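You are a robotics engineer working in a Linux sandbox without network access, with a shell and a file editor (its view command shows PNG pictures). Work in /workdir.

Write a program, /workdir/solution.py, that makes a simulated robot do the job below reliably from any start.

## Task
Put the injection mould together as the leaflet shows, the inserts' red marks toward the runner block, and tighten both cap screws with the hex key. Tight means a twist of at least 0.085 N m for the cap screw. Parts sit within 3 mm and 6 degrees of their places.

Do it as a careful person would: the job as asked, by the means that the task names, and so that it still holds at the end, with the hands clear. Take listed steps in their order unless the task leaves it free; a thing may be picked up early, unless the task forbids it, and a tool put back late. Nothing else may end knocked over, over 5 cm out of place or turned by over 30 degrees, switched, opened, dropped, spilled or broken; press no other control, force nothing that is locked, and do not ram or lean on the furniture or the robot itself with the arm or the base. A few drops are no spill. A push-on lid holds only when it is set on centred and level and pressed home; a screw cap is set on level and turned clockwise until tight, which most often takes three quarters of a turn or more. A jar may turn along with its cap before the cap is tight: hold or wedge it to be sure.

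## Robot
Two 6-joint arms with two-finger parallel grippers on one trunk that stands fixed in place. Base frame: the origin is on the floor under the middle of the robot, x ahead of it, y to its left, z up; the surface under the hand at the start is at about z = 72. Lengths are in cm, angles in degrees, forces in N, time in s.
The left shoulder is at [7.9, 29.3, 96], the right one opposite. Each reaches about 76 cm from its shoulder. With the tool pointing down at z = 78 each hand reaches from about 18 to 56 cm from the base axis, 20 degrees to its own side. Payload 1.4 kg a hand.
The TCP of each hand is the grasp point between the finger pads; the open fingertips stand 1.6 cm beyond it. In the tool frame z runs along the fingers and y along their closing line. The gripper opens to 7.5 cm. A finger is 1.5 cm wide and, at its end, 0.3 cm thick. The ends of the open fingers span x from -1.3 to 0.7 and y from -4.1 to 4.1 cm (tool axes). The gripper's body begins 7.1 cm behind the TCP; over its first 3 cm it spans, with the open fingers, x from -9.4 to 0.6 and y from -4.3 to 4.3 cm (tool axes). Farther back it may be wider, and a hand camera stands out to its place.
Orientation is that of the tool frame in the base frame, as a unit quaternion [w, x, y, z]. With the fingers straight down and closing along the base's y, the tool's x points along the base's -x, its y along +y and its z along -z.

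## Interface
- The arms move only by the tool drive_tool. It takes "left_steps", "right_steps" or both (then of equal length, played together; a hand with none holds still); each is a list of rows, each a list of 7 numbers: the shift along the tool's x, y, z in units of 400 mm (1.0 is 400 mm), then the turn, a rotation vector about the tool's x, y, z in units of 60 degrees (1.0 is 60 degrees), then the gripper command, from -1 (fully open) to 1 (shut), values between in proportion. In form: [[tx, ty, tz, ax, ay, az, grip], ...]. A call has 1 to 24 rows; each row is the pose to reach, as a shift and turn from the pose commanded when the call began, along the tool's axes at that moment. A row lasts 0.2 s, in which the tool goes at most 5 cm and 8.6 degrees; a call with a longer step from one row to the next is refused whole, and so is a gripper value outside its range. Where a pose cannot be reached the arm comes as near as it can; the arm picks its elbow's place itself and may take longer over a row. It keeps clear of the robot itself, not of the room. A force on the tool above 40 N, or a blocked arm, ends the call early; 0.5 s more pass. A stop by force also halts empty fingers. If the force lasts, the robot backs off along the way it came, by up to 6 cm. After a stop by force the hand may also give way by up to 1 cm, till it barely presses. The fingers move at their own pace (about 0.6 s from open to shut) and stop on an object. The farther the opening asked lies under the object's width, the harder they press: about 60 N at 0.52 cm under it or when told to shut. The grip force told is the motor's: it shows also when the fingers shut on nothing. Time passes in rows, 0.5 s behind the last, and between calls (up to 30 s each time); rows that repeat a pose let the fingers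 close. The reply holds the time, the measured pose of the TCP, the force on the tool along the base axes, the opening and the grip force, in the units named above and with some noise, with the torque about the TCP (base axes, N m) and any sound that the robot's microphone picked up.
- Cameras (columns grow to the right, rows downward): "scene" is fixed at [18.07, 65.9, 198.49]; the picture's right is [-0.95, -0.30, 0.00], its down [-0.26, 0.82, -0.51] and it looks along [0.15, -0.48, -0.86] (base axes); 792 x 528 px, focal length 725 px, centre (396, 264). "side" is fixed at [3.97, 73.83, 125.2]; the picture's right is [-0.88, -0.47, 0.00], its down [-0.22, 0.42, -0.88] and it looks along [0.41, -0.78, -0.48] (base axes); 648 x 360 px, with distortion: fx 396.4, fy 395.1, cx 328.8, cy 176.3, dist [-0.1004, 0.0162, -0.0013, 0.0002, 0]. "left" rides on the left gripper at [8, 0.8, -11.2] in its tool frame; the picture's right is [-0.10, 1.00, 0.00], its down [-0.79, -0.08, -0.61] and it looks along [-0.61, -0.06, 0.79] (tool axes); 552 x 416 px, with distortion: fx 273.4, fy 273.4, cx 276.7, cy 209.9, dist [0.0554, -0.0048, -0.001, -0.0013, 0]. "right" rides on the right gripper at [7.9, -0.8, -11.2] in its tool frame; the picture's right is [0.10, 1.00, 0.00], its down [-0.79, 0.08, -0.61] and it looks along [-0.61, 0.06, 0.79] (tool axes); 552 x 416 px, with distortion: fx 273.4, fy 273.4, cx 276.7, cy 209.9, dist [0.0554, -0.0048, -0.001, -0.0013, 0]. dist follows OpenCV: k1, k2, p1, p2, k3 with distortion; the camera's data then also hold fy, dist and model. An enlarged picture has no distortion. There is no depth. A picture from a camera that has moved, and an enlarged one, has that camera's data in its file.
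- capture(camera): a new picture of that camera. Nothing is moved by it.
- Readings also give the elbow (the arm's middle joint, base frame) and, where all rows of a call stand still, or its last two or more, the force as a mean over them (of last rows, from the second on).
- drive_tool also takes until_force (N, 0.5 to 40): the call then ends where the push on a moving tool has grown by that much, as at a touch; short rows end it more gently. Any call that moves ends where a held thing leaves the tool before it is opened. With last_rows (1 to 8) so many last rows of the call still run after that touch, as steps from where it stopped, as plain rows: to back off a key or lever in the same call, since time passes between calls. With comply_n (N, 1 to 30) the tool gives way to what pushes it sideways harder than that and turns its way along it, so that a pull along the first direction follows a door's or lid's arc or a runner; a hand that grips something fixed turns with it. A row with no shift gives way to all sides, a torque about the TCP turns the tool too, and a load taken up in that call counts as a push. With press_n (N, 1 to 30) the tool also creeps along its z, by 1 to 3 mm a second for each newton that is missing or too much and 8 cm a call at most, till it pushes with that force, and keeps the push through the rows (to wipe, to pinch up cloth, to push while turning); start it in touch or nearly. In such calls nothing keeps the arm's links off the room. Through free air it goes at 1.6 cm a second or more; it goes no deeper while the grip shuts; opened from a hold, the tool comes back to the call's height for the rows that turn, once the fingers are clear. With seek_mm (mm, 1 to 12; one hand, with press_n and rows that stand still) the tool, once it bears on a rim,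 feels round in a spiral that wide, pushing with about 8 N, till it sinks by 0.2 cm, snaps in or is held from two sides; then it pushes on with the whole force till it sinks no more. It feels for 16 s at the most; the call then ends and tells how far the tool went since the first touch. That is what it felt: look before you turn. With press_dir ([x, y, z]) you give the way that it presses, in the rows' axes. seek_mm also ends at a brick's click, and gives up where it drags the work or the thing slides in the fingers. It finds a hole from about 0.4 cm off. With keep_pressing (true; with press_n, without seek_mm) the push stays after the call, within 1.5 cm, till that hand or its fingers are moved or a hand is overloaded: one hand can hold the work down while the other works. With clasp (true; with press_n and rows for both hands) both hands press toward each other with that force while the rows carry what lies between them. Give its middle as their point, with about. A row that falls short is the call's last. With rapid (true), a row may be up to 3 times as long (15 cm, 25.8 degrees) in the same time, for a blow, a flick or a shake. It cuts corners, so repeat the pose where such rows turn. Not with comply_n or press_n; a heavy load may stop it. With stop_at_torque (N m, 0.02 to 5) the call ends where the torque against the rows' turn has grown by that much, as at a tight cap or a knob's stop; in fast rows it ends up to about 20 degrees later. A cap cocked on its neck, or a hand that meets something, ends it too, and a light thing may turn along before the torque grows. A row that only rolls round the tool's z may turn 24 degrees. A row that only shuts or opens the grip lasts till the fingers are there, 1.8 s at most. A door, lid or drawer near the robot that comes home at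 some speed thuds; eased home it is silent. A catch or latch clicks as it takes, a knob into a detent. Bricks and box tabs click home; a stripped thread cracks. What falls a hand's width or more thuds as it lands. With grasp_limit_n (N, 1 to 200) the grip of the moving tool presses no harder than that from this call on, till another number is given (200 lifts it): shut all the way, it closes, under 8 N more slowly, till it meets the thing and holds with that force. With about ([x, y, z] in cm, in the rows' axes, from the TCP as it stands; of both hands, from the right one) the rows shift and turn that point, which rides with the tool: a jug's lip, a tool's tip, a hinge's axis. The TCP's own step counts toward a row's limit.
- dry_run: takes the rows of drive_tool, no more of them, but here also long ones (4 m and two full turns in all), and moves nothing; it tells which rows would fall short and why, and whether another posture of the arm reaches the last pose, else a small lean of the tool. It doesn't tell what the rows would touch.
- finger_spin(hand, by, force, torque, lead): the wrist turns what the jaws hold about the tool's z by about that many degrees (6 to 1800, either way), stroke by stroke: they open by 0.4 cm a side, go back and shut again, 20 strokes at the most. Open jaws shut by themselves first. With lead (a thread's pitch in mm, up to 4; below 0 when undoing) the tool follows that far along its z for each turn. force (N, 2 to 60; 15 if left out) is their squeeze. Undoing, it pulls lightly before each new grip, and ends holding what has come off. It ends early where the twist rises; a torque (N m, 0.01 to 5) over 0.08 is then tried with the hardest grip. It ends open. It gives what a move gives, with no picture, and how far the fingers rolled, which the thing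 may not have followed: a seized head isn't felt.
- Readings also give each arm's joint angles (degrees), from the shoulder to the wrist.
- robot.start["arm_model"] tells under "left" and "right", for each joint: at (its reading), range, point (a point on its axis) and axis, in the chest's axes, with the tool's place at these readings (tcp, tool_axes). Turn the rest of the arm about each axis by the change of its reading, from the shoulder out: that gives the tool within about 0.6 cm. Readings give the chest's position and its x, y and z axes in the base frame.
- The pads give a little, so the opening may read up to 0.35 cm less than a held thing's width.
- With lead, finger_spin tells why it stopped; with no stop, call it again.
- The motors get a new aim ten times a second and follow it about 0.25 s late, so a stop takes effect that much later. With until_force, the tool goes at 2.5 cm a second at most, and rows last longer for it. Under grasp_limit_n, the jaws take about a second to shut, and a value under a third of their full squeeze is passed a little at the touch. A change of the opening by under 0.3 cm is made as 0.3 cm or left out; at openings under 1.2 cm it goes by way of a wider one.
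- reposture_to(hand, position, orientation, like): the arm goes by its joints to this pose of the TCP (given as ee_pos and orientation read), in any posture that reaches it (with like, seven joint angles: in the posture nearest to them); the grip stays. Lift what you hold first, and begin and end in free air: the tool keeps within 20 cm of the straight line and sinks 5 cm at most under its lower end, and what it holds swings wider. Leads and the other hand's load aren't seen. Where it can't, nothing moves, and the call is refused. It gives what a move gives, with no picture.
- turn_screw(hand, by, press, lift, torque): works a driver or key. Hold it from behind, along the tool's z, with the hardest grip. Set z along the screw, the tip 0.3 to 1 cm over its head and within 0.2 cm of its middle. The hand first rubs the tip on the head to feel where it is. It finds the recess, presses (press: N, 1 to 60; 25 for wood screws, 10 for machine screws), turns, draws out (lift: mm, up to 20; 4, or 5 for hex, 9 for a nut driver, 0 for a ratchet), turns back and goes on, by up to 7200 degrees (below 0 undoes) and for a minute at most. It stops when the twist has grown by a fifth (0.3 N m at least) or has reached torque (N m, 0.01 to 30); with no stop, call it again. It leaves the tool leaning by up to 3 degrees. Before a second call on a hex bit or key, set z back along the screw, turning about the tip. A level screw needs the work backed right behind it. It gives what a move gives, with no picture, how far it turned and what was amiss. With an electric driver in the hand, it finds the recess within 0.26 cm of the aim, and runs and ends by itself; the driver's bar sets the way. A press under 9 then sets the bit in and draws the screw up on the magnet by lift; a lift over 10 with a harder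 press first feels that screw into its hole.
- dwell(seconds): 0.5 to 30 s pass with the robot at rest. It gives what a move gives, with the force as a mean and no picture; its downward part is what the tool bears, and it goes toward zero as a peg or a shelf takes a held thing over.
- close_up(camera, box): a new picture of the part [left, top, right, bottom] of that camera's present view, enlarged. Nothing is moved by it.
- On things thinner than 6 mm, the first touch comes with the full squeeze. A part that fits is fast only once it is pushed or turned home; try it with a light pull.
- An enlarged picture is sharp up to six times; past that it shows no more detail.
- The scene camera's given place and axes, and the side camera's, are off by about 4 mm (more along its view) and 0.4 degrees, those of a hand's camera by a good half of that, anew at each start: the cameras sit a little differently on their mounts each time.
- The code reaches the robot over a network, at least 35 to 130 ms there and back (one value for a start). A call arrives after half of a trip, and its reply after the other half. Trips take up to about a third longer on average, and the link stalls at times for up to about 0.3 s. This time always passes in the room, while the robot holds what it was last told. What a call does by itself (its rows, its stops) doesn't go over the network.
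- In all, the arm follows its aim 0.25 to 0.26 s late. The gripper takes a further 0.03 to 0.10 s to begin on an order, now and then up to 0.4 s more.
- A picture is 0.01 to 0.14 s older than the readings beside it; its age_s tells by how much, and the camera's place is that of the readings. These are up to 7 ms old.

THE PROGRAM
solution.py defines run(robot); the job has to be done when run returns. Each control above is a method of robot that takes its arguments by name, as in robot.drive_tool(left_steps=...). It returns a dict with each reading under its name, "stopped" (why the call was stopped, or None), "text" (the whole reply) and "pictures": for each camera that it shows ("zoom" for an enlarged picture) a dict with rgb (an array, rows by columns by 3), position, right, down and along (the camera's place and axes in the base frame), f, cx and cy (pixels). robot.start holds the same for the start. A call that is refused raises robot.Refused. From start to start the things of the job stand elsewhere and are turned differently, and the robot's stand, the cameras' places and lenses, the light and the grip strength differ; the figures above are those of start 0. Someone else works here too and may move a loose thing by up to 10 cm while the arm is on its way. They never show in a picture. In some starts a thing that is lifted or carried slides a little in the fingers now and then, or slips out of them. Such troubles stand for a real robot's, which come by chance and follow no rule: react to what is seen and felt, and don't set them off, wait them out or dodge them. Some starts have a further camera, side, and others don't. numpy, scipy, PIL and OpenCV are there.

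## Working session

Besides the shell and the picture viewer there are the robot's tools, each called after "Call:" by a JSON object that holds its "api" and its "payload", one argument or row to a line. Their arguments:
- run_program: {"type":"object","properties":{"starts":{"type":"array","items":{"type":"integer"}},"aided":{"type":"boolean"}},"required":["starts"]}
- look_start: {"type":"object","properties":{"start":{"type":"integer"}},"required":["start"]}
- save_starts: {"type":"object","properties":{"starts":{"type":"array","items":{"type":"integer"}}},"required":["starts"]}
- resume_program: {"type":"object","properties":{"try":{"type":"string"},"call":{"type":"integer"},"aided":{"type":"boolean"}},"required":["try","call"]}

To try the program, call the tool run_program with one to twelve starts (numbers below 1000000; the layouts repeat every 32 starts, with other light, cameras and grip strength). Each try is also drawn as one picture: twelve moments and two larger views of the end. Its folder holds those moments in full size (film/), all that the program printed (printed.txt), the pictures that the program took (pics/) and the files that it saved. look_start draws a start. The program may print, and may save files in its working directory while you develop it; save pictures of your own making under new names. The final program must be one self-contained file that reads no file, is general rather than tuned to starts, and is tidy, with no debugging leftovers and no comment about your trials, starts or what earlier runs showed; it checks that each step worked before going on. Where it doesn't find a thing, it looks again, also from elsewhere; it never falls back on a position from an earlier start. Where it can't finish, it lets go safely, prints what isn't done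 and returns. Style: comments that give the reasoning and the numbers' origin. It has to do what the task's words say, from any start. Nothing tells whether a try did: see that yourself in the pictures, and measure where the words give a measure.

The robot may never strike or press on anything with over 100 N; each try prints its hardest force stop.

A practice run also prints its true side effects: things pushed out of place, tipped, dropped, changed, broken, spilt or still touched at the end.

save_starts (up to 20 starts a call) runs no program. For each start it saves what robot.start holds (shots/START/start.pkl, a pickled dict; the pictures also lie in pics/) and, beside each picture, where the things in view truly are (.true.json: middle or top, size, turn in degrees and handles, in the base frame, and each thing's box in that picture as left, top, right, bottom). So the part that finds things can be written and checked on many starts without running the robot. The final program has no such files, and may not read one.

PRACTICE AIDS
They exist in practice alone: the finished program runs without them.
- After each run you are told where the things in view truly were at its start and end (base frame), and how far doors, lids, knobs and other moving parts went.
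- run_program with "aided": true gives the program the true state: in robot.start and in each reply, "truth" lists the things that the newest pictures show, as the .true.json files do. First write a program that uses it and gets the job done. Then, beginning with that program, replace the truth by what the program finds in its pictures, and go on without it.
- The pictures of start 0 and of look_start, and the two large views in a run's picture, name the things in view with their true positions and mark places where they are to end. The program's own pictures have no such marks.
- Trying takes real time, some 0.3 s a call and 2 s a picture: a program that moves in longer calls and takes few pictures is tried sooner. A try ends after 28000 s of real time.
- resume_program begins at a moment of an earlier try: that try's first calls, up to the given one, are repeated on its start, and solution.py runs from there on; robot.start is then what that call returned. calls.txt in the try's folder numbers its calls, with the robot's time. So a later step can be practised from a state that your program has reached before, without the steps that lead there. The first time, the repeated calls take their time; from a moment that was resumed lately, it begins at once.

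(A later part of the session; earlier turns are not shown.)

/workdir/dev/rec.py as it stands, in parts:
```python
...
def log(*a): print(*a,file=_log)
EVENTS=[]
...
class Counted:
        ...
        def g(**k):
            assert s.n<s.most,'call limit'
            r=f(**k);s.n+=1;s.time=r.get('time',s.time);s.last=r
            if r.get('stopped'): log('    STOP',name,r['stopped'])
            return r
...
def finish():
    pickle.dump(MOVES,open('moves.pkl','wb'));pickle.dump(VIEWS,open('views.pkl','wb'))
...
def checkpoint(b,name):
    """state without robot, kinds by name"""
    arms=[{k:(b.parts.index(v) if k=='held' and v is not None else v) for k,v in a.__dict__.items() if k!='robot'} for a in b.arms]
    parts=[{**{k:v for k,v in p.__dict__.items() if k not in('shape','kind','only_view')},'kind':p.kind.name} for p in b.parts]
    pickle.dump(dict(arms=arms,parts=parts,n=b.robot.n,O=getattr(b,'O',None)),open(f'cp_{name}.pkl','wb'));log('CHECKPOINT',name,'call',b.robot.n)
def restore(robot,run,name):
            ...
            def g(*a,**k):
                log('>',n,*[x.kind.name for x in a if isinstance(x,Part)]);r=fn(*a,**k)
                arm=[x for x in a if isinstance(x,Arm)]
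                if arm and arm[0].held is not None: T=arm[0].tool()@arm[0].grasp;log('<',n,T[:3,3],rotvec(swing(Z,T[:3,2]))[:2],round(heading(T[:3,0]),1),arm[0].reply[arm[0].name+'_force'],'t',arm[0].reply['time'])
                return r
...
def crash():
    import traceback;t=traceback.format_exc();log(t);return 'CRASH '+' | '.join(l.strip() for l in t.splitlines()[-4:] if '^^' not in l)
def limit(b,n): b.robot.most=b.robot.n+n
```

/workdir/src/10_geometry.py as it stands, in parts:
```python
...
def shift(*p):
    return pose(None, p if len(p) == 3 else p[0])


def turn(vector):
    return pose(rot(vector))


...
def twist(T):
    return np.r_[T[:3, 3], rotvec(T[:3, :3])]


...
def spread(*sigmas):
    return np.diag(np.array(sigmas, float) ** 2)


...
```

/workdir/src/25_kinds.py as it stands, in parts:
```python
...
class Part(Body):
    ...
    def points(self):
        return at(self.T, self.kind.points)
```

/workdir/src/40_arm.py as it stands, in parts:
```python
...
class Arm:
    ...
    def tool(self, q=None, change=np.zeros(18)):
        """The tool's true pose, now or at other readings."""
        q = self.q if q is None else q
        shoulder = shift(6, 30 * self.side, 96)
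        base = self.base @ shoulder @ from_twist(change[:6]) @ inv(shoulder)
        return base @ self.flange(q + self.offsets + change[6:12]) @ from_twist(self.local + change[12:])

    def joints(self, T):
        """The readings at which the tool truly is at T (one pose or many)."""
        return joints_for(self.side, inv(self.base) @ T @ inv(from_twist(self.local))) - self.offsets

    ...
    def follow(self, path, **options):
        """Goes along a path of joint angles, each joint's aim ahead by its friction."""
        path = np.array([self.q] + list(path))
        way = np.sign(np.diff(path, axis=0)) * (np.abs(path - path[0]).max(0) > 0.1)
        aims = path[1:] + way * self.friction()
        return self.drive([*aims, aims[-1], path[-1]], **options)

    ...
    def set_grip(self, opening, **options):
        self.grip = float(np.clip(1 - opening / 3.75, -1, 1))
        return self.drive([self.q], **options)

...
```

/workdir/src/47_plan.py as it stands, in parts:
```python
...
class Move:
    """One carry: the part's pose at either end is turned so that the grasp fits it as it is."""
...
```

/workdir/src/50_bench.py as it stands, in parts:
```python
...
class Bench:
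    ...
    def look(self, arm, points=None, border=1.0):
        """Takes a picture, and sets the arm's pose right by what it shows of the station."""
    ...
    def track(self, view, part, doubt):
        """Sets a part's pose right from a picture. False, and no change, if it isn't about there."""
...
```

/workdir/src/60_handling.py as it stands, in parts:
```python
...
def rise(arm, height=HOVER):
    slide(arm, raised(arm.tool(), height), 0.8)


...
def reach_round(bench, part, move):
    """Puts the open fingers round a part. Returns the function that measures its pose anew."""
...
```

```bash
cd /workdir; cat src/30_vision.py; cat dev/rec.py dev/lib.py dev/ed.py dev/sh.py dev/t_plan.py
```

```text
# ---------------------------------------------------------------- fitting shapes to a picture

class View:
    """A picture with its lens and the camera's pose T (x right, y down, z along the view)."""

    def __init__(self, picture, T=None):
        self.rgb = np.ascontiguousarray(picture["rgb"])
        self.height, self.width = self.rgb.shape[:2]
        self.f = np.array([picture["f"], picture.get("fy", picture["f"])], float)
        self.centre = np.array([picture["cx"], picture["cy"]], float) - 0.5   # to pixel indices
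        self.dist = np.array(picture.get("dist", [0] * 5), float)
        self.T = given_pose(picture) if T is None else T
        self.smooth = cv2.GaussianBlur(self.rgb.astype(np.float32), (0, 0), 0.7)
        grey = self.rgb[::2].mean(2, dtype=np.float32)
        self.grain = 0.3 + 0.6 * float(np.median(np.abs(grey[:, 2:] - grey[:, :-2])))
        self.hiders = []       # bodies that ride with the camera, posed in its axes

    def pixels(self, local):
        x, y = (local[:, :2] / np.maximum(local[:, 2:], 0.5)).T
        k1, k2, p1, p2, _ = self.dist
        r2 = x * x + y * y
        gain = 1 + np.minimum(r2, 3) * (k1 + k2 * np.minimum(r2, 3))
        return np.c_[x * gain + 2 * p1 * x * y + p2 * (r2 + 2 * x * x),
                     y * gain + p1 * (r2 + 2 * y * y) + 2 * p2 * x * y] * self.f + self.centre

    def project(self, points):
        return self.pixels(at(inv(self.T), np.atleast_2d(points)))

    def inside(self, uv, border=0):
        return ((uv > border) & (uv < np.array([self.width, self.height]) - 1 - border)).all(-1)

    def rays(self, uv):
        K = np.array([[self.f[0], 0, self.centre[0]], [0, self.f[1], self.centre[1]], [0, 0, 1]])
        flat = cv2.undistortPoints(np.asarray(uv, float).reshape(-1, 1, 2), K, self.dist).reshape(-1, 2)
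        return unit(np.c_[flat, np.ones(len(flat))] @ self.T[:3, :3].T)

    def on_level(self, uv, z):
        """Where the rays through these pixels meet the level z."""
        rays = self.rays(uv)
        return self.T[:3, 3] + rays * ((z - self.T[2, 3]) / np.minimum(rays[:, 2], -0.02))[:, None]

    def scale(self, point):
        """Pixels per cm at a point."""
        return self.f[0] / max(at(inv(self.T), point)[2], 1.0)

    def hidden(self, points, bodies, own=None):
        """Which points are hidden behind bodies, or behind what rides with the camera."""
        hidden = np.zeros(len(points), bool)
        placed = [(b, b.T) for b in bodies] + [(b, self.T @ b.T) for b in self.hiders]
        rays = unit(points - self.T[:3, 3])
        for body, T in placed:
            margin = -0.025 if body is own else body.margin
            back = inv(T)
            for solid in body.shape.solids:
                centre = at(T, solid.centre) - self.T[:3, 3]
                near = ~hidden & (centre @ centre - (rays @ centre) ** 2 < (solid.radius + abs(margin)) ** 2)
                if near.any():
                    hidden[near] = solid.hides(at(back, points[near]), at(back, self.T[:3, 3]), margin)
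        return hidden

    def sample(self, uv, image=None):
        uv = uv.astype(np.float32)
        return cv2.remap(self.smooth if image is None else image, uv[..., 0], uv[..., 1],
                         cv2.INTER_LINEAR, borderMode=cv2.BORDER_REPLICATE)


def given_pose(picture):
    axes = np.array([picture["right"], picture["down"], picture["along"]], float).T
    u, _, vt = np.linalg.svd(axes)
    return pose(u @ vt, picture["position"])


class Outline:
    """The edge points of one body that a view shows, some four pixels apart."""

    def __init__(self, view, body, others, most=450):
        self.view, self.body, self.swell = view, body, 0.0
        self.edges = body.shape.seen_from(at(inv(body.T), view.T[:3, 3]))
        self.locate()
        keep = view.inside(self.uv, 3) & (self.local[:, 2] > 1)
        self.spacing = spacing = max(4.0, self.length[keep].sum() / (1.5 * most))
        travelled = np.floor(np.cumsum(np.where(keep, np.minimum(self.length, spacing), 0)) / spacing)
        keep &= np.diff(travelled, prepend=-1) > 0
        self.edges = self.edges[keep]
        if len(self.edges):
            self.edges = self.edges[~view.hidden(at(body.T, self.edges[:, :3]), [body] + others, body)]
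        self.locate()
        if len(self.edges) and body.shape.black:
            behind = view.T[:3, 3] + 100 * view.rays(self.uv + self.normal * (1 + 0.03 * view.scale(body.T[:3, 3])))
            self.edges = self.edges[~view.hidden(behind, [body], body)]
            self.locate()

    def locate(self):
        view, E = self.view, self.edges
        self.T = inv(view.T) @ self.body.T
        self.local = at(self.T, E[:, :3])
        self.uv = view.pixels(self.local)
        along = (view.pixels(self.local + 0.01 * E[:, 3:6] @ self.T[:3, :3].T) - self.uv) * 100
        out = view.pixels(self.local + 0.01 * E[:, 6:9] @ self.T[:3, :3].T) - self.uv
        self.length = np.linalg.norm(along, axis=1) * E[:, 10]
        self.along = unit(along)
        self.normal = np.c_[self.along[:, 1], -self.along[:, 0]]
        self.normal *= np.where((self.normal * out).sum(1) < 0, -1, 1)[:, None]
        self.origin, self.direction = self.uv, self.normal

    def search(self, reach):
        """Finds the picture's edges across each point, to a fraction of a pixel."""
        self.locate()
        steps = np.arange(-reach - 2, reach + 3)
        grid = self.uv[:, None] + steps[:, None] * self.normal[:, None]
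        profile = sum(self.view.sample(grid + k * self.along[:, None]) for k in (-1.3, 0, 1.3)) / 3
        slope = (profile[:, 2:] - profile[:, :-2]) / 2
        size = np.sqrt((slope ** 2).mean(2))
        left, mid, right = size[:, :-2], size[:, 1:-1], size[:, 2:]
        self.offsets = steps[2:-2] + 0.5 * (left - right) / np.minimum(left - 2 * mid + right, -1e-6)
        # Shadows and reflections change slowly; a true edge stands out of the grain
        # and is a few per cent of the brightness at least.
        floor = 0.8 * self.view.grain + 0.012 * profile[:, 2:-2].mean(2)
        self.strength = np.where((mid >= left) & (mid > right), np.clip(1 - floor / (mid + 1e-6), 0, 1), 0)
        self.strength *= np.where(slope[:, 1:-1, 1] * self.edges[:, 9:10] < -0.6 * mid, 0.1, 1)

    def residuals(self, width):
        """Distance (pixels) of each point to its likeliest edge, and the trust in it."""
        self.T = inv(self.view.T) @ self.body.T
        self.local = at(self.T, self.edges[:, :3])
        moved = ((self.view.pixels(self.local) - self.origin) * self.direction).sum(1)
        gaps = self.offsets - moved[:, None] - self.swell
        trust = self.strength / (1 + (gaps / width) ** 2) ** 2
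        best = (np.arange(len(gaps)), trust.argmax(1))
        return gaps[best], trust[best]

    def slopes(self):
        """How a twist of the camera, and one of the body, moves each point across its edge."""
        x, y, z = self.local.T
        nx, ny = (self.direction * self.view.f).T
        g = np.c_[nx / z, ny / z, -(nx * x + ny * y) / z ** 2]
        own = g @ self.T[:3, :3]
        return -np.c_[g, np.cross(self.local, g) * RAD], np.c_[own, np.cross(self.edges[:, :3], own) * RAD]


def edge_response(view, level):
    """The picture's slopes at 1 / level of its size, each cut to a length of about one."""
    small = cv2.resize(view.smooth, None, fx=1 / level, fy=1 / level, interpolation=cv2.INTER_AREA)
    small = cv2.GaussianBlur(np.log(small + 25), (0, 0), 0.8)
    gx, gy = (cv2.Sobel(small, cv2.CV_32F, *d, scale=1 / 8) for d in ((1, 0), (0, 1)))
    channel = (gx * gx + gy * gy).argmax(2)[..., None]
    g = np.dstack([np.take_along_axis(d, channel, 2) for d in (gx, gy)])
    return g / (np.linalg.norm(g, axis=2, keepdims=True) + 0.03)


def best_shift(view, outlines, reach, response=None):
    """The shift in the picture, up to reach pixels, that lays the outlines best on
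    its edges, and the mean response there."""
    level = int(np.clip(round(reach / 12), 1, 4))
    response = edge_response(view, level) if response is None else response
    every = max(1, sum(len(o.uv) for o in outlines) // 250)
    uv, normal, shade = (np.concatenate(v)[::every] for v in zip(*[(o.uv, o.normal, o.edges[:, 9]) for o in outlines]))
    if len(uv) < 6:
        return np.zeros(2), 0.0
    n = int(reach / level) + 1
    padded = np.pad(response, ((n + 1, n + 1), (n + 1, n + 1), (0, 0)))
    total = np.zeros((2 * n + 1, 2 * n + 1), np.float32)
    for (u, v), direction, sign in zip(np.round((uv + 0.5) / level + 0.5).astype(int), normal.astype(np.float32), shade):
        across = padded[v:v + 2 * n + 1, u:u + 2 * n + 1] @ direction
        total += (np.abs(across) if sign == 0 else np.maximum(across * sign, 0)) ** 2
    grid = np.arange(-n, n + 1)
    v, u = np.unravel_index((total * (1 - 0.12 * np.add.outer(grid ** 2, grid ** 2) / n ** 2)).argmax(), total.shape)
    return np.array([u - n, v - n], float) * level, float(total[v, u]) / len(uv)


def fit(views, bodies, mover, expected, tie, others=(), reach=8):
    """Moves the mover (the one view, or the one body) till the bodies' edges lie on the pictures'.
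    Tie is the inverse covariance of its expected pose; others only hide things. Returns what
    the pictures alone say of that pose, as an inverse covariance."""
    for distance in [d for d in (reach, reach // 2) if d > 4] + [4, 3]:
        if distance in (reach, 4):
            outlines = [Outline(v, b, [o for o in list(bodies) + list(others) if o is not b]) for v in views for b in bodies]
            outlines = [o for o in outlines if len(o.edges)]
        for outline in outlines:
            outline.search(distance)
        for width in np.geomspace(0.7 * distance, max(0.8, 0.25 * distance), 4):
            H, g = np.zeros((6, 6)), -tie @ twist(inv(expected) @ mover.T)
            for outline in outlines:
                gaps, trust = outline.residuals(width)
                J = outline.slopes()[0 if mover is outline.view else 1]
                # Neighbours along an edge err together: each counts as a pixel off.
                trust = trust / max(1.0, 0.5 * width) ** 2
                # Light and a shape's small errors move all its edges outward or inward alike. That is taken
                # out, or a pin that looks 0.1 mm too thick would seem 2 mm too near.
                share = trust / (trust.sum() + (0.25 + 0.006 * outline.view.scale(outline.body.T[:3, 3])) ** -2)
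                gaps = gaps + outline.swell
                outline.swell = share @ gaps
                trusted = (J - share @ J).T * trust
                H += trusted @ J
                g += trusted @ gaps
            mover.T = mover.T @ from_twist(np.linalg.solve(H + tie, g))
    for body in bodies:
        body.seen, body.match, body.length = 0, 0.0, 0.0
    for outline in outlines:
        gaps, trust = outline.residuals(3.0)
        outline.good = (np.abs(gaps) < 1.3) & (trust > 0.25)
        outline.body.seen, outline.body.match = len(gaps), float(outline.good.mean())
        outline.body.length = len(gaps) * outline.spacing / outline.view.scale(outline.body.T[:3, 3])
    for view in views:
        view.outlines = [o for o in outlines if o.view is view]
    return H


def align(view, bodies, covariance, others, camera=False):
    """Fits the camera (with camera=True) to bodies of known place, or else the one body
    given, from a guess that is uncertain by this covariance. Returns the number of edge
    points that found their edge, their share, and what the picture tells of the camera."""
    mover = view if camera else bodies[0]
    outlines = [Outline(view, b, [o for o in bodies + others if o is not b]) for b in bodies]
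    outlines = [o for o in outlines if len(o.edges)]
    if sum(len(o.edges) for o in outlines) < 10:
        return 0, 0.0, None
    J = np.concatenate([o.slopes()[0 if camera else 1] for o in outlines])
    reach = 4 + 2.5 * np.sqrt(((J @ covariance) * J).sum(1).max())     # pixels, two and a half sigmas
    expected, tie = mover.T, np.linalg.inv(covariance)
    if reach > 10:
        gaps = np.concatenate([o.normal for o in outlines]) @ best_shift(view, outlines, min(reach, 140))[0]
        mover.T = expected @ from_twist(np.linalg.solve(J.T @ J / 20 + tie, J.T @ gaps / 20))
    information = fit([view], bodies, mover, expected, tie, others, int(min(reach, 14)))
    good = sum(b.seen * b.match for b in bodies)
    return good, good / max(1, sum(b.seen for b in bodies)), information
# dev: helpers for experiments on the robot
from lib import *
import lib,os,types
def truth_origin(robot):
    b=[t for t in robot.start['truth'] if t['name']=='brass sprue pin'][0]['centre'];return np.array([b[0]-2,b[1]-25.1,72.8])
from t_plan import truth_parts,KINDS
_log=open('log.txt','w',buffering=1) if '/runs/' in os.getcwd() else sys.stdout
def log(*a): print(*a,file=_log)
EVENTS=[]
def _print(*a): log('PRINT',*a);EVENTS.append(' '.join(map(str,a)))
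lib.print=_print
class Counted:
    """robot proxy: counts calls"""
    def __init__(s,robot,n=0): s.r=robot;s.n=n;s.start=robot.start;s.Refused=robot.Refused;s.time=0;s.most=1e9
    def __getattr__(s,name):
        f=getattr(s.r,name)
        def g(**k):
            assert s.n<s.most,'call limit'
            r=f(**k);s.n+=1;s.time=r.get('time',s.time);s.last=r
            if r.get('stopped'): log('    STOP',name,r['stopped'])
            return r
        return g
_n=[0];VIEWS=[];MOVES=[]
def snap(view,tag,extra=(),**meta):
    os.makedirs('dbg',exist_ok=True);_n[0]+=1
    im=draw(view,list(getattr(view,'outlines',[]))+list(extra));cv2.putText(im,f'{_n[0]} {tag}',(4,im.shape[0]-6),0,.45,(0,255,0),1,cv2.LINE_AA)
    cv2.imwrite(f'dbg/{_n[0]:04d}_{tag.split()[0]}.jpg',im)
    if meta: VIEWS.append(dict(n=_n[0],T=view.T,call=getattr(view,'call',None),hiders=[h.T for h in view.hiders],**meta))
def _patch():
    look,track,jerk,follow,picture=Bench.look,Bench.track,Arm.jerk,Arm.follow,Arm.picture
    def picture2(arm,*a,**k):
        v=picture(arm,*a,**k);v.call=arm.robot.n;v.opening=arm.opening;v.arm=arm.name;return v
    def look2(b,arm,*a,**k):
        p=arm.tool()@shift(0,0,2);v=look(b,arm,*a,**k);v.look_outlines=getattr(v,'outlines',[]);v.outlines=[]
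        n=sum(len(o.uv) for o in v.look_outlines);g=sum(o.good.sum() for o in v.look_outlines if hasattr(o,'good'))
        if not a: snap(v,f'look {v.located}',v.look_outlines,kind=None,ok=v.located,opening=arm.opening)
        log(f'  look {"" if a else "#%d"%_n[0]} {arm.name} t={b.robot.time} ok={v.located} {g}/{n}',twist(inv(p)@arm.tool()@shift(0,0,2)))
        return v
    def track2(b,view,part,doubt,*a,**k):
        T=part.T;ok=track(b,view,part,doubt,*a,**k);d=twist(inv(T)@part.T)
        snap(view,f'track {part.kind.name} {ok} {part.match:.2f}',getattr(view,'look_outlines',[]),kind=part.kind.name,P=part.T,ok=ok,match=part.match,opening=getattr(view,'opening',0),held=any(a.held is part for a in b.arms))
        log(f'  track #{_n[0]} {part.kind.name} {ok} {part.match:.2f}/{part.seen}',d);return ok
    def jerk2(a,change):
        q=a.q;jerk(a,change);log('    jerk',change[-3:],'->',a.q-q)
    def follow2(a,path,**k):
        q=a.q;ff=np.sign(np.array(list(path))[-1]-q)*a.friction();r=follow(a,path,**k);path=np.array(list(path));t=a.tool(path[-1])
        MOVES.append((a.name,a.held.kind.name if a.held else None,q,path,a.q,0,ff-a.sag(a.q)))
        log('    follow',len(path),path[-1]-q,'err',a.q-path[-1],'tip',(a.tool()[:3,3]-t[:3,3]));return r
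    Bench.look,Bench.track,Arm.jerk,Arm.follow,Arm.picture=look2,track2,jerk2,follow2,picture2
_patch()
def finish():
    pickle.dump(MOVES,open('moves.pkl','wb'));pickle.dump(VIEWS,open('views.pkl','wb'))
def aided_bench(robot):
    O=truth_origin(robot);b=Bench(Counted(robot))
    for a in b.arms: a.base=shift(-O)
    b.parts=truth_parts(robot.start['truth'],O)
    for p in b.parts:
        if p.kind is BRASS: p.T=shift(2,25.1,.4)
        if p.kind is PILLAR: p.T=shift(*min(PILLAR_RACK_HOLES,key=lambda h:abs(h[1]-p.T[1,3])),.4)
        if p.kind is BUSH: p.T=shift(-7.5,-30.5,1.17)
    for a in b.arms: b.park(a)
    for a in b.arms: log('mount',b.measure_mount(a),twist(a.mount));b.look(a)
    b.O=O;return b,O
def checkpoint(b,name):
    """state without robot, kinds by name"""
    arms=[{k:(b.parts.index(v) if k=='held' and v is not None else v) for k,v in a.__dict__.items() if k!='robot'} for a in b.arms]
    parts=[{**{k:v for k,v in p.__dict__.items() if k not in('shape','kind','only_view')},'kind':p.kind.name} for p in b.parts]
    pickle.dump(dict(arms=arms,parts=parts,n=b.robot.n,O=getattr(b,'O',None)),open(f'cp_{name}.pkl','wb'));log('CHECKPOINT',name,'call',b.robot.n)
def restore(robot,run,name):
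    d=pickle.load(open(f'/workdir/runs/{run}/cp_{name}.pkl','rb'));c=Counted(robot,d['n']);c.start=start(0);b=Bench(c);b.O=d['O']
    kinds={k.name:k for k in lib.__dict__.values() if isinstance(k,Kind)}
    b.parts=[]
    for p in d['parts']:
        q=Part(kinds[p.pop('kind')]);q.__dict__.update(p);b.parts.append(q)
    for a,s in zip(b.arms,d['arms']):
        a.__dict__.update(s)
        if a.held is not None: a.held=b.parts[a.held]
        if '/runs/' in os.getcwd():
            q=a.q;a.read(robot.start);assert np.abs(a.q-q).max()<3,('replay differs',a.q-q)
    c.time=robot.start['time']
    return b
def trace(*names):
    for n in names:
        def w(fn,n):
            def g(*a,**k):
                log('>',n,*[x.kind.name for x in a if isinstance(x,Part)]);r=fn(*a,**k)
                arm=[x for x in a if isinstance(x,Arm)]
                if arm and arm[0].held is not None: T=arm[0].tool()@arm[0].grasp;log('<',n,T[:3,3],rotvec(swing(Z,T[:3,2]))[:2],round(heading(T[:3,0]),1),arm[0].reply[arm[0].name+'_force'],'t',arm[0].reply['time'])
                return r
            return g
        f=w(getattr(lib,n),n);setattr(lib,n,f);globals()[n]=f
_cert=lib.certainty
def _cert2(b,v,p):
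    c=_cert(b,v,p);log(f'    certainty {p.kind.name} {c:.2f} match {p.match:.2f}',p.middle());return c
lib.certainty=_cert2
def compare(b,i):
    """found parts against the saved truth of this layout"""
    O=origin(i%32)+[0,0,72.8];out=[]
    for p in b.lying_about():
        tr=[t for t in truth(i%32) if t['name']==p.kind.name and 'centre' in t]
        if not tr or p.kind is KEY: continue
        t=min(tr,key=lambda t:norm(np.array(t['centre'])-O-p.middle()));d=p.middle()-(np.array(t['centre'])-O);tilt=angle_between(Z,p.T[:3,2])
        if p.kind.round and p.kind not in(SCREW,BUSH,RING): tilt=min(tilt,180-tilt);t['tilt']=min(t['tilt'],180-t['tilt'])
        yaw=wrap(heading(p.T[:3,0])-t['yaw']) if p.kind is INSERT else 0
        log('PART',p.kind.name,p.middle(),d,round(tilt),t['tilt'],round(yaw))
        if norm(d)>.6 or abs(tilt-t['tilt'])>8 or abs(yaw)>8: out.append(f"{p.kind.name} off {d} tilt {tilt:.0f}/{t['tilt']} yaw {yaw:.0f}")
    return out
def start_number():
    return int(os.getcwd().split('start')[-1].split('_')[0])
def crash():
    import traceback;t=traceback.format_exc();log(t);return 'CRASH '+' | '.join(l.strip() for l in t.splitlines()[-4:] if '^^' not in l)
def limit(b,n): b.robot.most=b.robot.n+n
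# dev: load the source parts as one module
import glob,sys,pickle,json,time
sys.path.insert(0,'/workdir/dev')
for _f in sorted(glob.glob('/workdir/src/*.py')):
    exec(compile(open(_f).read(),_f,'exec'),globals())
from util import sheet,plot,origin,truth,start
np.set_printoptions(precision=2,suppress=True,linewidth=170)
def draw(view,outlines=None,k=1,gamma=0.8):
    im=(255*(view.rgb[:,:,::-1]/255.)**gamma).astype(np.uint8).copy()
    if k!=1: im=cv2.resize(im,None,fx=k,fy=k,interpolation=cv2.INTER_CUBIC)
    for o in (outlines if outlines is not None else getattr(view,'outlines',[])):
        if o.body.T is not None: o.locate()
        good=getattr(o,'good',np.ones(len(o.uv),bool))
        for p,g in zip(o.uv,good): cv2.circle(im,tuple(np.round(((p+.5)*k-.5)*16).astype(int)),14,(0,255,255) if g else (0,0,255),-1,cv2.LINE_AA,4)
    return im
def rectify(view,T,z,x,y,res=60):
    xs=np.arange(x[0],x[1],1/res);ys=np.arange(y[0],y[1],1/res)
    P=np.stack(np.meshgrid(xs,ys),-1).reshape(-1,2);P=np.c_[P,np.full(len(P),z)]
    uv=view.project(at(T,P)).reshape(len(ys),len(xs),2).astype(np.float32)
    im=cv2.remap(view.rgb[:,:,::-1].copy(),uv[...,0],uv[...,1],cv2.INTER_CUBIC)
    for a in range(int(np.ceil(x[0])),int(x[1])+1):
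        for b in range(int(np.ceil(y[0])),int(y[1])+1):
            p=(int(round((a-x[0])*res)),int(round((b-y[0])*res)));cv2.drawMarker(im,p,(0,0,255) if a and b else (255,0,0),cv2.MARKER_CROSS,5)
    return im
def sub(path,a,b,count=1):
    path='/workdir/'+path;s=open(path).read();assert a in s,(path,a);open(path,'w').write(s.replace(a,b,count))
def between(path,a,b,new):
    """replace from the start of a up to (not including) b; b=None: to the end"""
    path='/workdir/'+path;s=open(path).read();i=s.index(a);j=len(s) if b is None else s.index(b,i+1);open(path,'w').write(s[:i]+new+s[j:])
import sys,glob,cv2
from util import sheet
d=sys.argv[1];fs=sorted(glob.glob(f'/workdir/runs/{d}/dbg/*.jpg'))
ids=[]
for a in sys.argv[2:]:
    if '-' in a: x,y=a.split('-');ids+=range(int(x),int(y)+1)
    else: ids.append(int(a))
ims=[cv2.imread(f) for i in ids for f in fs if f.split('/')[-1].startswith('%04d'%i)]
sheet(ims,3 if len(ims)>4 else 2,scale=1 if len(ims)<=6 else .85)
from lib import *
class R:
    def __init__(s,i): s.start=start(i)
KINDS={k.name:k for k in(BRASS,CORE,PILLAR,RUNNER,INSERT,PLATE,SCREW,BUSH,RING)}
def truth_parts(tr,O):
    out=[]
    for t in tr:
        if t['name'] not in KINDS: continue
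        k=KINDS[t['name']];Rm=rot(t['yaw']*Z)
        if k is PLATE: Rm=Rm@rot(90*Z)
        if t['tilt']>45: Rm=Rm@rot(90*Y) if k is RUNNER else Rm@rot(-t['tilt']*X)
        c=np.array(t['centre'])-O
        out.append(Part(k,pose(Rm,c)@shift(-k.middle)))
    return out
def bench_for(i):
    b=Bench(R(i));O=origin(i)+[0,0,72.8]
    for a in b.arms: a.base=shift(-O)
    b.parts=truth_parts(truth(i),O);return b,O
def brief(m): return 'NONE' if m is None else '>'.join(x.arm.name[0]+str(round(angle_between(-Z,(x.begin@x.grasp.G)[:3,2]))) for x in m)
if __name__=='__main__':
  for i in (map(int,sys.argv[1:]) if sys.argv[1:] else range(32)):
    b,O=bench_for(i);s=f'{i} ';t=time.time()
    for kind,g,_ in STEPS:
        ps=[p for p in b.parts if p.kind is kind and not p.fitted]
        if not ps: continue
        p=ps[0];m=plan_moves(b,p,g)
        if m is None or len(m)>2 or sys.argv[1:]: s+=p.kind.name.split()[0]+':'+brief(m)+(str(p.middle()+O*(1,1,0)) if m is None else '')+' '
        p.T=g;p.fitted=True
    print(s,round(time.time()-t,1),flush=True)
```

```bash
cd /workdir; ls runs; cat runs/028_start0/log.txt | tail -40
```

```text
003_start7
004_start7
005_start2
006_start20
006_start7
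007_start20
007_start7
008_start7
009_start10
009_start20
010_start0
010_start10
011_start23
011_start6
012_start10
012_start23
012_start6
012_start7
013_start0
013_start10
013_start20
013_start23
013_start6
013_start7
014_start10
014_start20
014_start23
014_start6
014_start7
014_start9
015_start10
015_start23
015_start7
016_start10
016_start23
016_start7
017_start0
018_start0
019_start0
019_start15
020_start0
020_start15
021_start0
022_start0
023_start0
024_start0
025_start0
026_start0
027_start0
028_start0
right_joint angles: [8.2, 28.2, 0.0, 118.3, 34.8, 88.1, 114.9]
right_elbow: [20.3, -27.93, 119.3]
chest position: [-0.02, 0.01, 96.0]
chest axes: [[1.0, 0.0, 0.0001], [0.0, 1.0, 0.0], [-0.0001, 0.0, 1.0]]
fingers rolled: 3.0
strokes: 3
stopped: the arm has no room for the strokes
tool [  0.02   0.36   1.77   1.04   5.36 111.56]
  look #13 right t=1500.8 ok=True 411/453 [-0.01  0.21  0.02  0.53  0.14 -0.27]
  track #14 cap screw True 0.71/73 [ 0.12 -0.04 -0.07  0.18  0.87 -0.  ]
[([54.1, -47.0, 73.2], 37.0, 85), ([39.5, -21.5, 77.3], -35.0, 0)] tool [ -0.18   0.26   1.81   1.24   5.96 111.27]
    STOP finger_spin the grip shut on nothing
time: 1556.8
left_ee_pos: [26.52, 39.52, 95.12]
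left_orientation: [0.045, -0.216, 0.975, 0.008]
left_force: [-0.1, 0.3, -1.7]
left_mean force: [0.37, 0.02, -0.16]
left_ft_torque: [0.02, 0.01, 0.0]
left_opening: 3.04
left_grip_force: 0.1
left_joint angles: [-25.0, -5.0, 0.0, 115.2, 64.5, 89.8, 0.0]
left_elbow: [5.71, 29.89, 122.3]
right_ee_pos: [40.57, -20.77, 79.7]
right_orientation: [-0.009, 0.811, 0.585, 0.005]
right_force: [-0.3, 0.7, 2.8]
right_mean force: [0.03, -0.03, 1.37]
right_ft_torque: [-0.07, 0.0, 0.02]
right_opening: 3.42
right_grip_force: 7.9
right_joint angles: [8.1, 26.9, 0.0, 115.9, 37.2, 88.8, 116.5]
right_elbow: [19.79, -28.01, 119.49]
chest position: [-0.01, 0.01, 96.0]
chest axes: [[1.0, 0.0, 0.0], [0.0, 1.0, 0.0], [0.0, 0.0, 1.0]]
fingers rolled: 1.0
strokes: 1
stopped: the grip shut on nothing
tool [ -1.42   0.09   0.35   0.29   4.54 112.99]
  look #15 right t=1556.8 ok=True 420/458 [-0.19  0.11  0.02 -0.01 -0.09  0.49]
  track #16 cap screw True 0.91/43 [-0.04 -0.05  0.09  0.53  0.72 -0.  ]
[([54.1, -47.0, 73.2], 37.0, 85), ([39.4, -21.5, 77.3], -34.0, 0)] tool [ -1.44  -0.13   0.38   0.4    4.48 113.48]
```

View /workdir/start0/pics/000_scene.png

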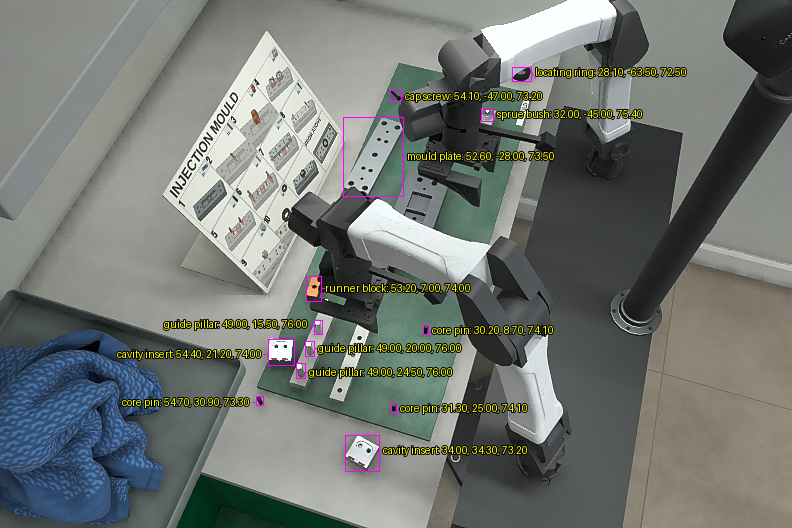

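```bash
cd /workdir
cat > solution.py <<'E'
import sys; sys.path.insert(0,'/workdir/dev')
import rec;from rec import *
def tr(r): return [(t['centre'],t['yaw'],t['tilt']) for t in r.get('truth',[]) if t['name']=='cap screw' and t['tilt']<30]
def run(robot):
    b=restore(robot,'028_start0','round');out=''
    rec.limit(b,260)
    try:
        a=b.arms[1];p=[p for p in b.parts if p.kind is SCREW and p.fitted][0];g=SCREW.grasps[14]
        T=shift(0,-7,SCREW_START);top=0
        for k in range(7):
            if k:
                T=shift(0,-7,p.T[2,3]);top=90
                reach_round(b,p,Move(a,g,T@turn(top*Z),T,(1.9,1.9),True))
            a.set_grip(0,grasp_limit_n=5);log('grip',a.opening,a.reply['right_grip_force'])
            path=a.joints(np.array([T@turn(y*Z)@g.G for y in np.arange(top-7.5,-91,-7.5)]));log(path[[0,-1]])
            a.follow(path);log('force',a.reply['right_force'],a.reply['right_ft_torque'],a.reply.get('sound'))
            v=b.look(a);T1=T@turn(-90*Z);log('tool',twist(inv(T1@g.G)@a.tool()))
            a.set_grip(1.9);rise(a,2)
            p.T=T1;b.track(b.look(a,p.points(),2.5),p,spread(.02,.02,.2,.3,.3,1));log('STROKE',k,p.T[:3,3],tr(b.robot.last),b.robot.time)
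            checkpoint(b,f's{k}')
    except Setback as e: out+=f' SETBACK {e}'
    except Exception: out+=crash()
    finally: finish();print(out,EVENTS)
E
```

```text
(no output)
```

Call:
{"api": "resume_program", "payload": {
  "try": "028_start0",
  "call": 1034,
  "aided": true
}}

```text
start 0: the program ran to its end; ended at 1502 s after 174 calls; force stops 0; side effects: none; picture: runs/029_start0/film.png
truly, at the start (base frame, cm): guide pillar middle [49.0, 24.5, 76.0], turned -90.0 degrees; guide pillar middle [49.0, 20.0, 76.0], turned -90.0 degrees; guide pillar middle [49.0, 15.5, 76.0], turned -90.0 degrees; guide pillar middle [49.0, 11.0, 76.0], turned -90.0 degrees; brass sprue pin middle [41.5, 10.6, 74.9], turned -90.0 degrees; runner block middle [53.2, 7.0, 74.0], turned -175.0 degrees; cavity insert middle [34.0, 34.3, 73.2], turned -102.0 degrees; cavity insert middle [54.4, 21.2, 74.0], turned -73.0 degrees; core pin middle [30.2, 8.7, 74.1], turned 115.0 degrees; core pin middle [54.7, 30.9, 73.3], turned -41.0 degrees; core pin middle [31.3, 25.0, 74.1], turned -170.0 degrees; core pin middle [22.0, 5.7, 73.3], turned 125.0 degrees; mould plate middle [52.6, -28.0, 73.5], turned 85.0 degrees; sprue bush middle [32.0, -45.0, 75.4], turned -90.0 degrees; locating ring middle [28.1, -63.5, 72.5], turned 159.0 degrees; cap screw middle [54.1, -47.0, 73.2], turned 37.0 degrees
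truly, at the end (base frame, cm): guide pillar middle [37.9, -5.5, 76.2], turned 149.0 degrees; guide pillar middle [37.8, -23.5, 76.2], turned -85.0 degrees; guide pillar middle [41.1, -5.5, 76.2], turned -30.0 degrees; guide pillar middle [41.0, -23.5, 76.2], turned -122.0 degrees; brass sprue pin middle [39.4, -14.5, 75.0], turned -45.0 degrees; runner block middle [39.4, -14.5, 75.6], turned 90.0 degrees; cavity insert middle [39.4, -18.1, 75.6], turned -90.0 degrees; core pin middle [38.6, -18.8, 76.7], turned -162.0 degrees; core pin middle [40.2, -18.8, 76.7], turned 109.0 degrees; mould plate middle [39.4, -14.5, 77.5], turned 89.0 degrees; sprue bush middle [32.0, -45.0, 75.4], turned -90.0 degrees; locating ring middle [28.1, -63.5, 72.5], turned 159.0 degrees; cap screw middle [39.4, -21.5, 77.0], turned -44.0 degrees; mould bolster middle [39.4, -14.5, 74.2], turned -90.0 degrees; mould board middle [40.0, -14.5, 73.7], turned -90.0 degrees; hex key middle [40.3, -43.5, 74.4], turned -90.0 degrees
 []
```

```bash
cd /workdir; grep -E "STROKE|grip|force|tool|STOP|CHECK|follow 2[0-9]" runs/029_start0/log.txt; ./p dev/sh.py 029_start0 1-3 9 10 11
```

```text
grip 0.92 6.2
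force [-0.8, 0.9, 0.7] [-0.03, -0.06, 0.08] None
tool [ 0.04 -0.12  0.06 -1.01  0.36 -1.02]
STROKE 0 [-0.06 -7.01  2.48] [([39.4, -21.5, 77.3], -46.0, 0)] 1308.9
CHECKPOINT s0 call 1040
    follow 26 [ 15.19   2.14  -7.62   5.39  -1.26 163.78] err [ 0.01 -0.33  0.75 -0.46 -0.24 -0.38] tip [-0.2  -0.14 -0.08]
grip 0.92 5.2
    follow 24 [ -14.24   -4.09    7.16   -3.02    0.   -165.88] err [-0.22 -0.39  0.65 -1.09  0.52  0.99] tip [0.05 0.04 0.04]
force [0.3, -0.8, 1.2] [0.05, -0.08, 0.06] None
tool [ 0.   -0.11 -0.08 -0.68  0.56 -0.62]
STROKE 1 [-0.06 -7.01  2.43] [([39.4, -21.5, 77.3], 135.0, 0)] 1337.5
CHECKPOINT s1 call 1064
grip 0.99 1.2
    follow 24 [ -14.45   -3.54    5.85   -1.53    0.56 -165.7 ] err [-0.22 -0.16  0.45 -0.97  0.45  1.3 ] tip [ 0.05  0.02 -0.02]
force [-0.3, -1.5, 0.7] [-0.04, -0.06, 0.06] None
tool [ 0.04 -0.01  0.04 -0.24  0.46 -1.31]
STROKE 2 [ 0.02 -7.    2.56] [([39.4, -21.5, 77.2], -46.0, 0)] 1371.6
CHECKPOINT s2 call 1096
grip 0.9 10.5
    follow 24 [ -14.94   -3.23    5.37   -1.23    1.08 -165.38] err [-0.08 -0.19  0.54 -0.76  0.51  1.28] tip [-0.11  0.09 -0.04]
force [-2.0, -0.4, -0.1] [0.01, -0.17, 0.08] None
tool [ 0.08 -0.    0.02  0.23  0.47 -1.51]
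STROKE 3 [ 0.01 -7.    2.52] [([39.4, -21.5, 77.2], 133.0, 0)] 1401.5
CHECKPOINT s3 call 1118
grip 0.86 50.3
    follow 24 [ -14.18   -3.35    5.8    -1.59   -0.11 -165.82] err [-0.07 -0.24  0.51 -0.71  0.38  0.92] tip [-0.06  0.07 -0.01]
force [-1.2, -0.1, 1.1] [-0.01, -0.11, 0.06] None
tool [-0.01  0.    0.01  0.24  0.23 -0.87]
STROKE 4 [ 0.   -7.    2.48] [([39.4, -21.5, 77.1], -46.0, 0)] 1431.4
CHECKPOINT s4 call 1142
grip 0.88 21.3
    follow 24 [ -14.25   -2.89    4.59   -0.22    0.41 -165.91] err [-0.11 -0.01  0.5  -0.98  0.51  1.41] tip [-0.05  0.09 -0.12]
force [-0.7, 0.2, 0.5] [-0.01, -0.09, 0.09] None
tool [ 0.2  -0.04  0.09  0.04  0.41 -1.69]
STROKE 5 [-0.01 -7.    2.38] [([39.4, -21.5, 77.1], 134.0, 0)] 1468.0
CHECKPOINT s5 call 1178
grip 0.92 8.9
    follow 24 [ -14.39   -3.23    5.53   -1.35    0.38 -165.85] err [-0.14 -0.14  0.27 -0.56  0.3   1.55] tip [-0.02  0.02  0.01]
force [-1.6, 0.3, 2.1] [-0.04, -0.11, 0.08] None
tool [-0.03  0.02 -0.    0.16  0.14 -1.58]
STROKE 6 [ 0.02 -7.    2.5 ] [([39.4, -21.5, 77.0], -44.0, 0)] 1501.8
CHECKPOINT s6 call 1208
```

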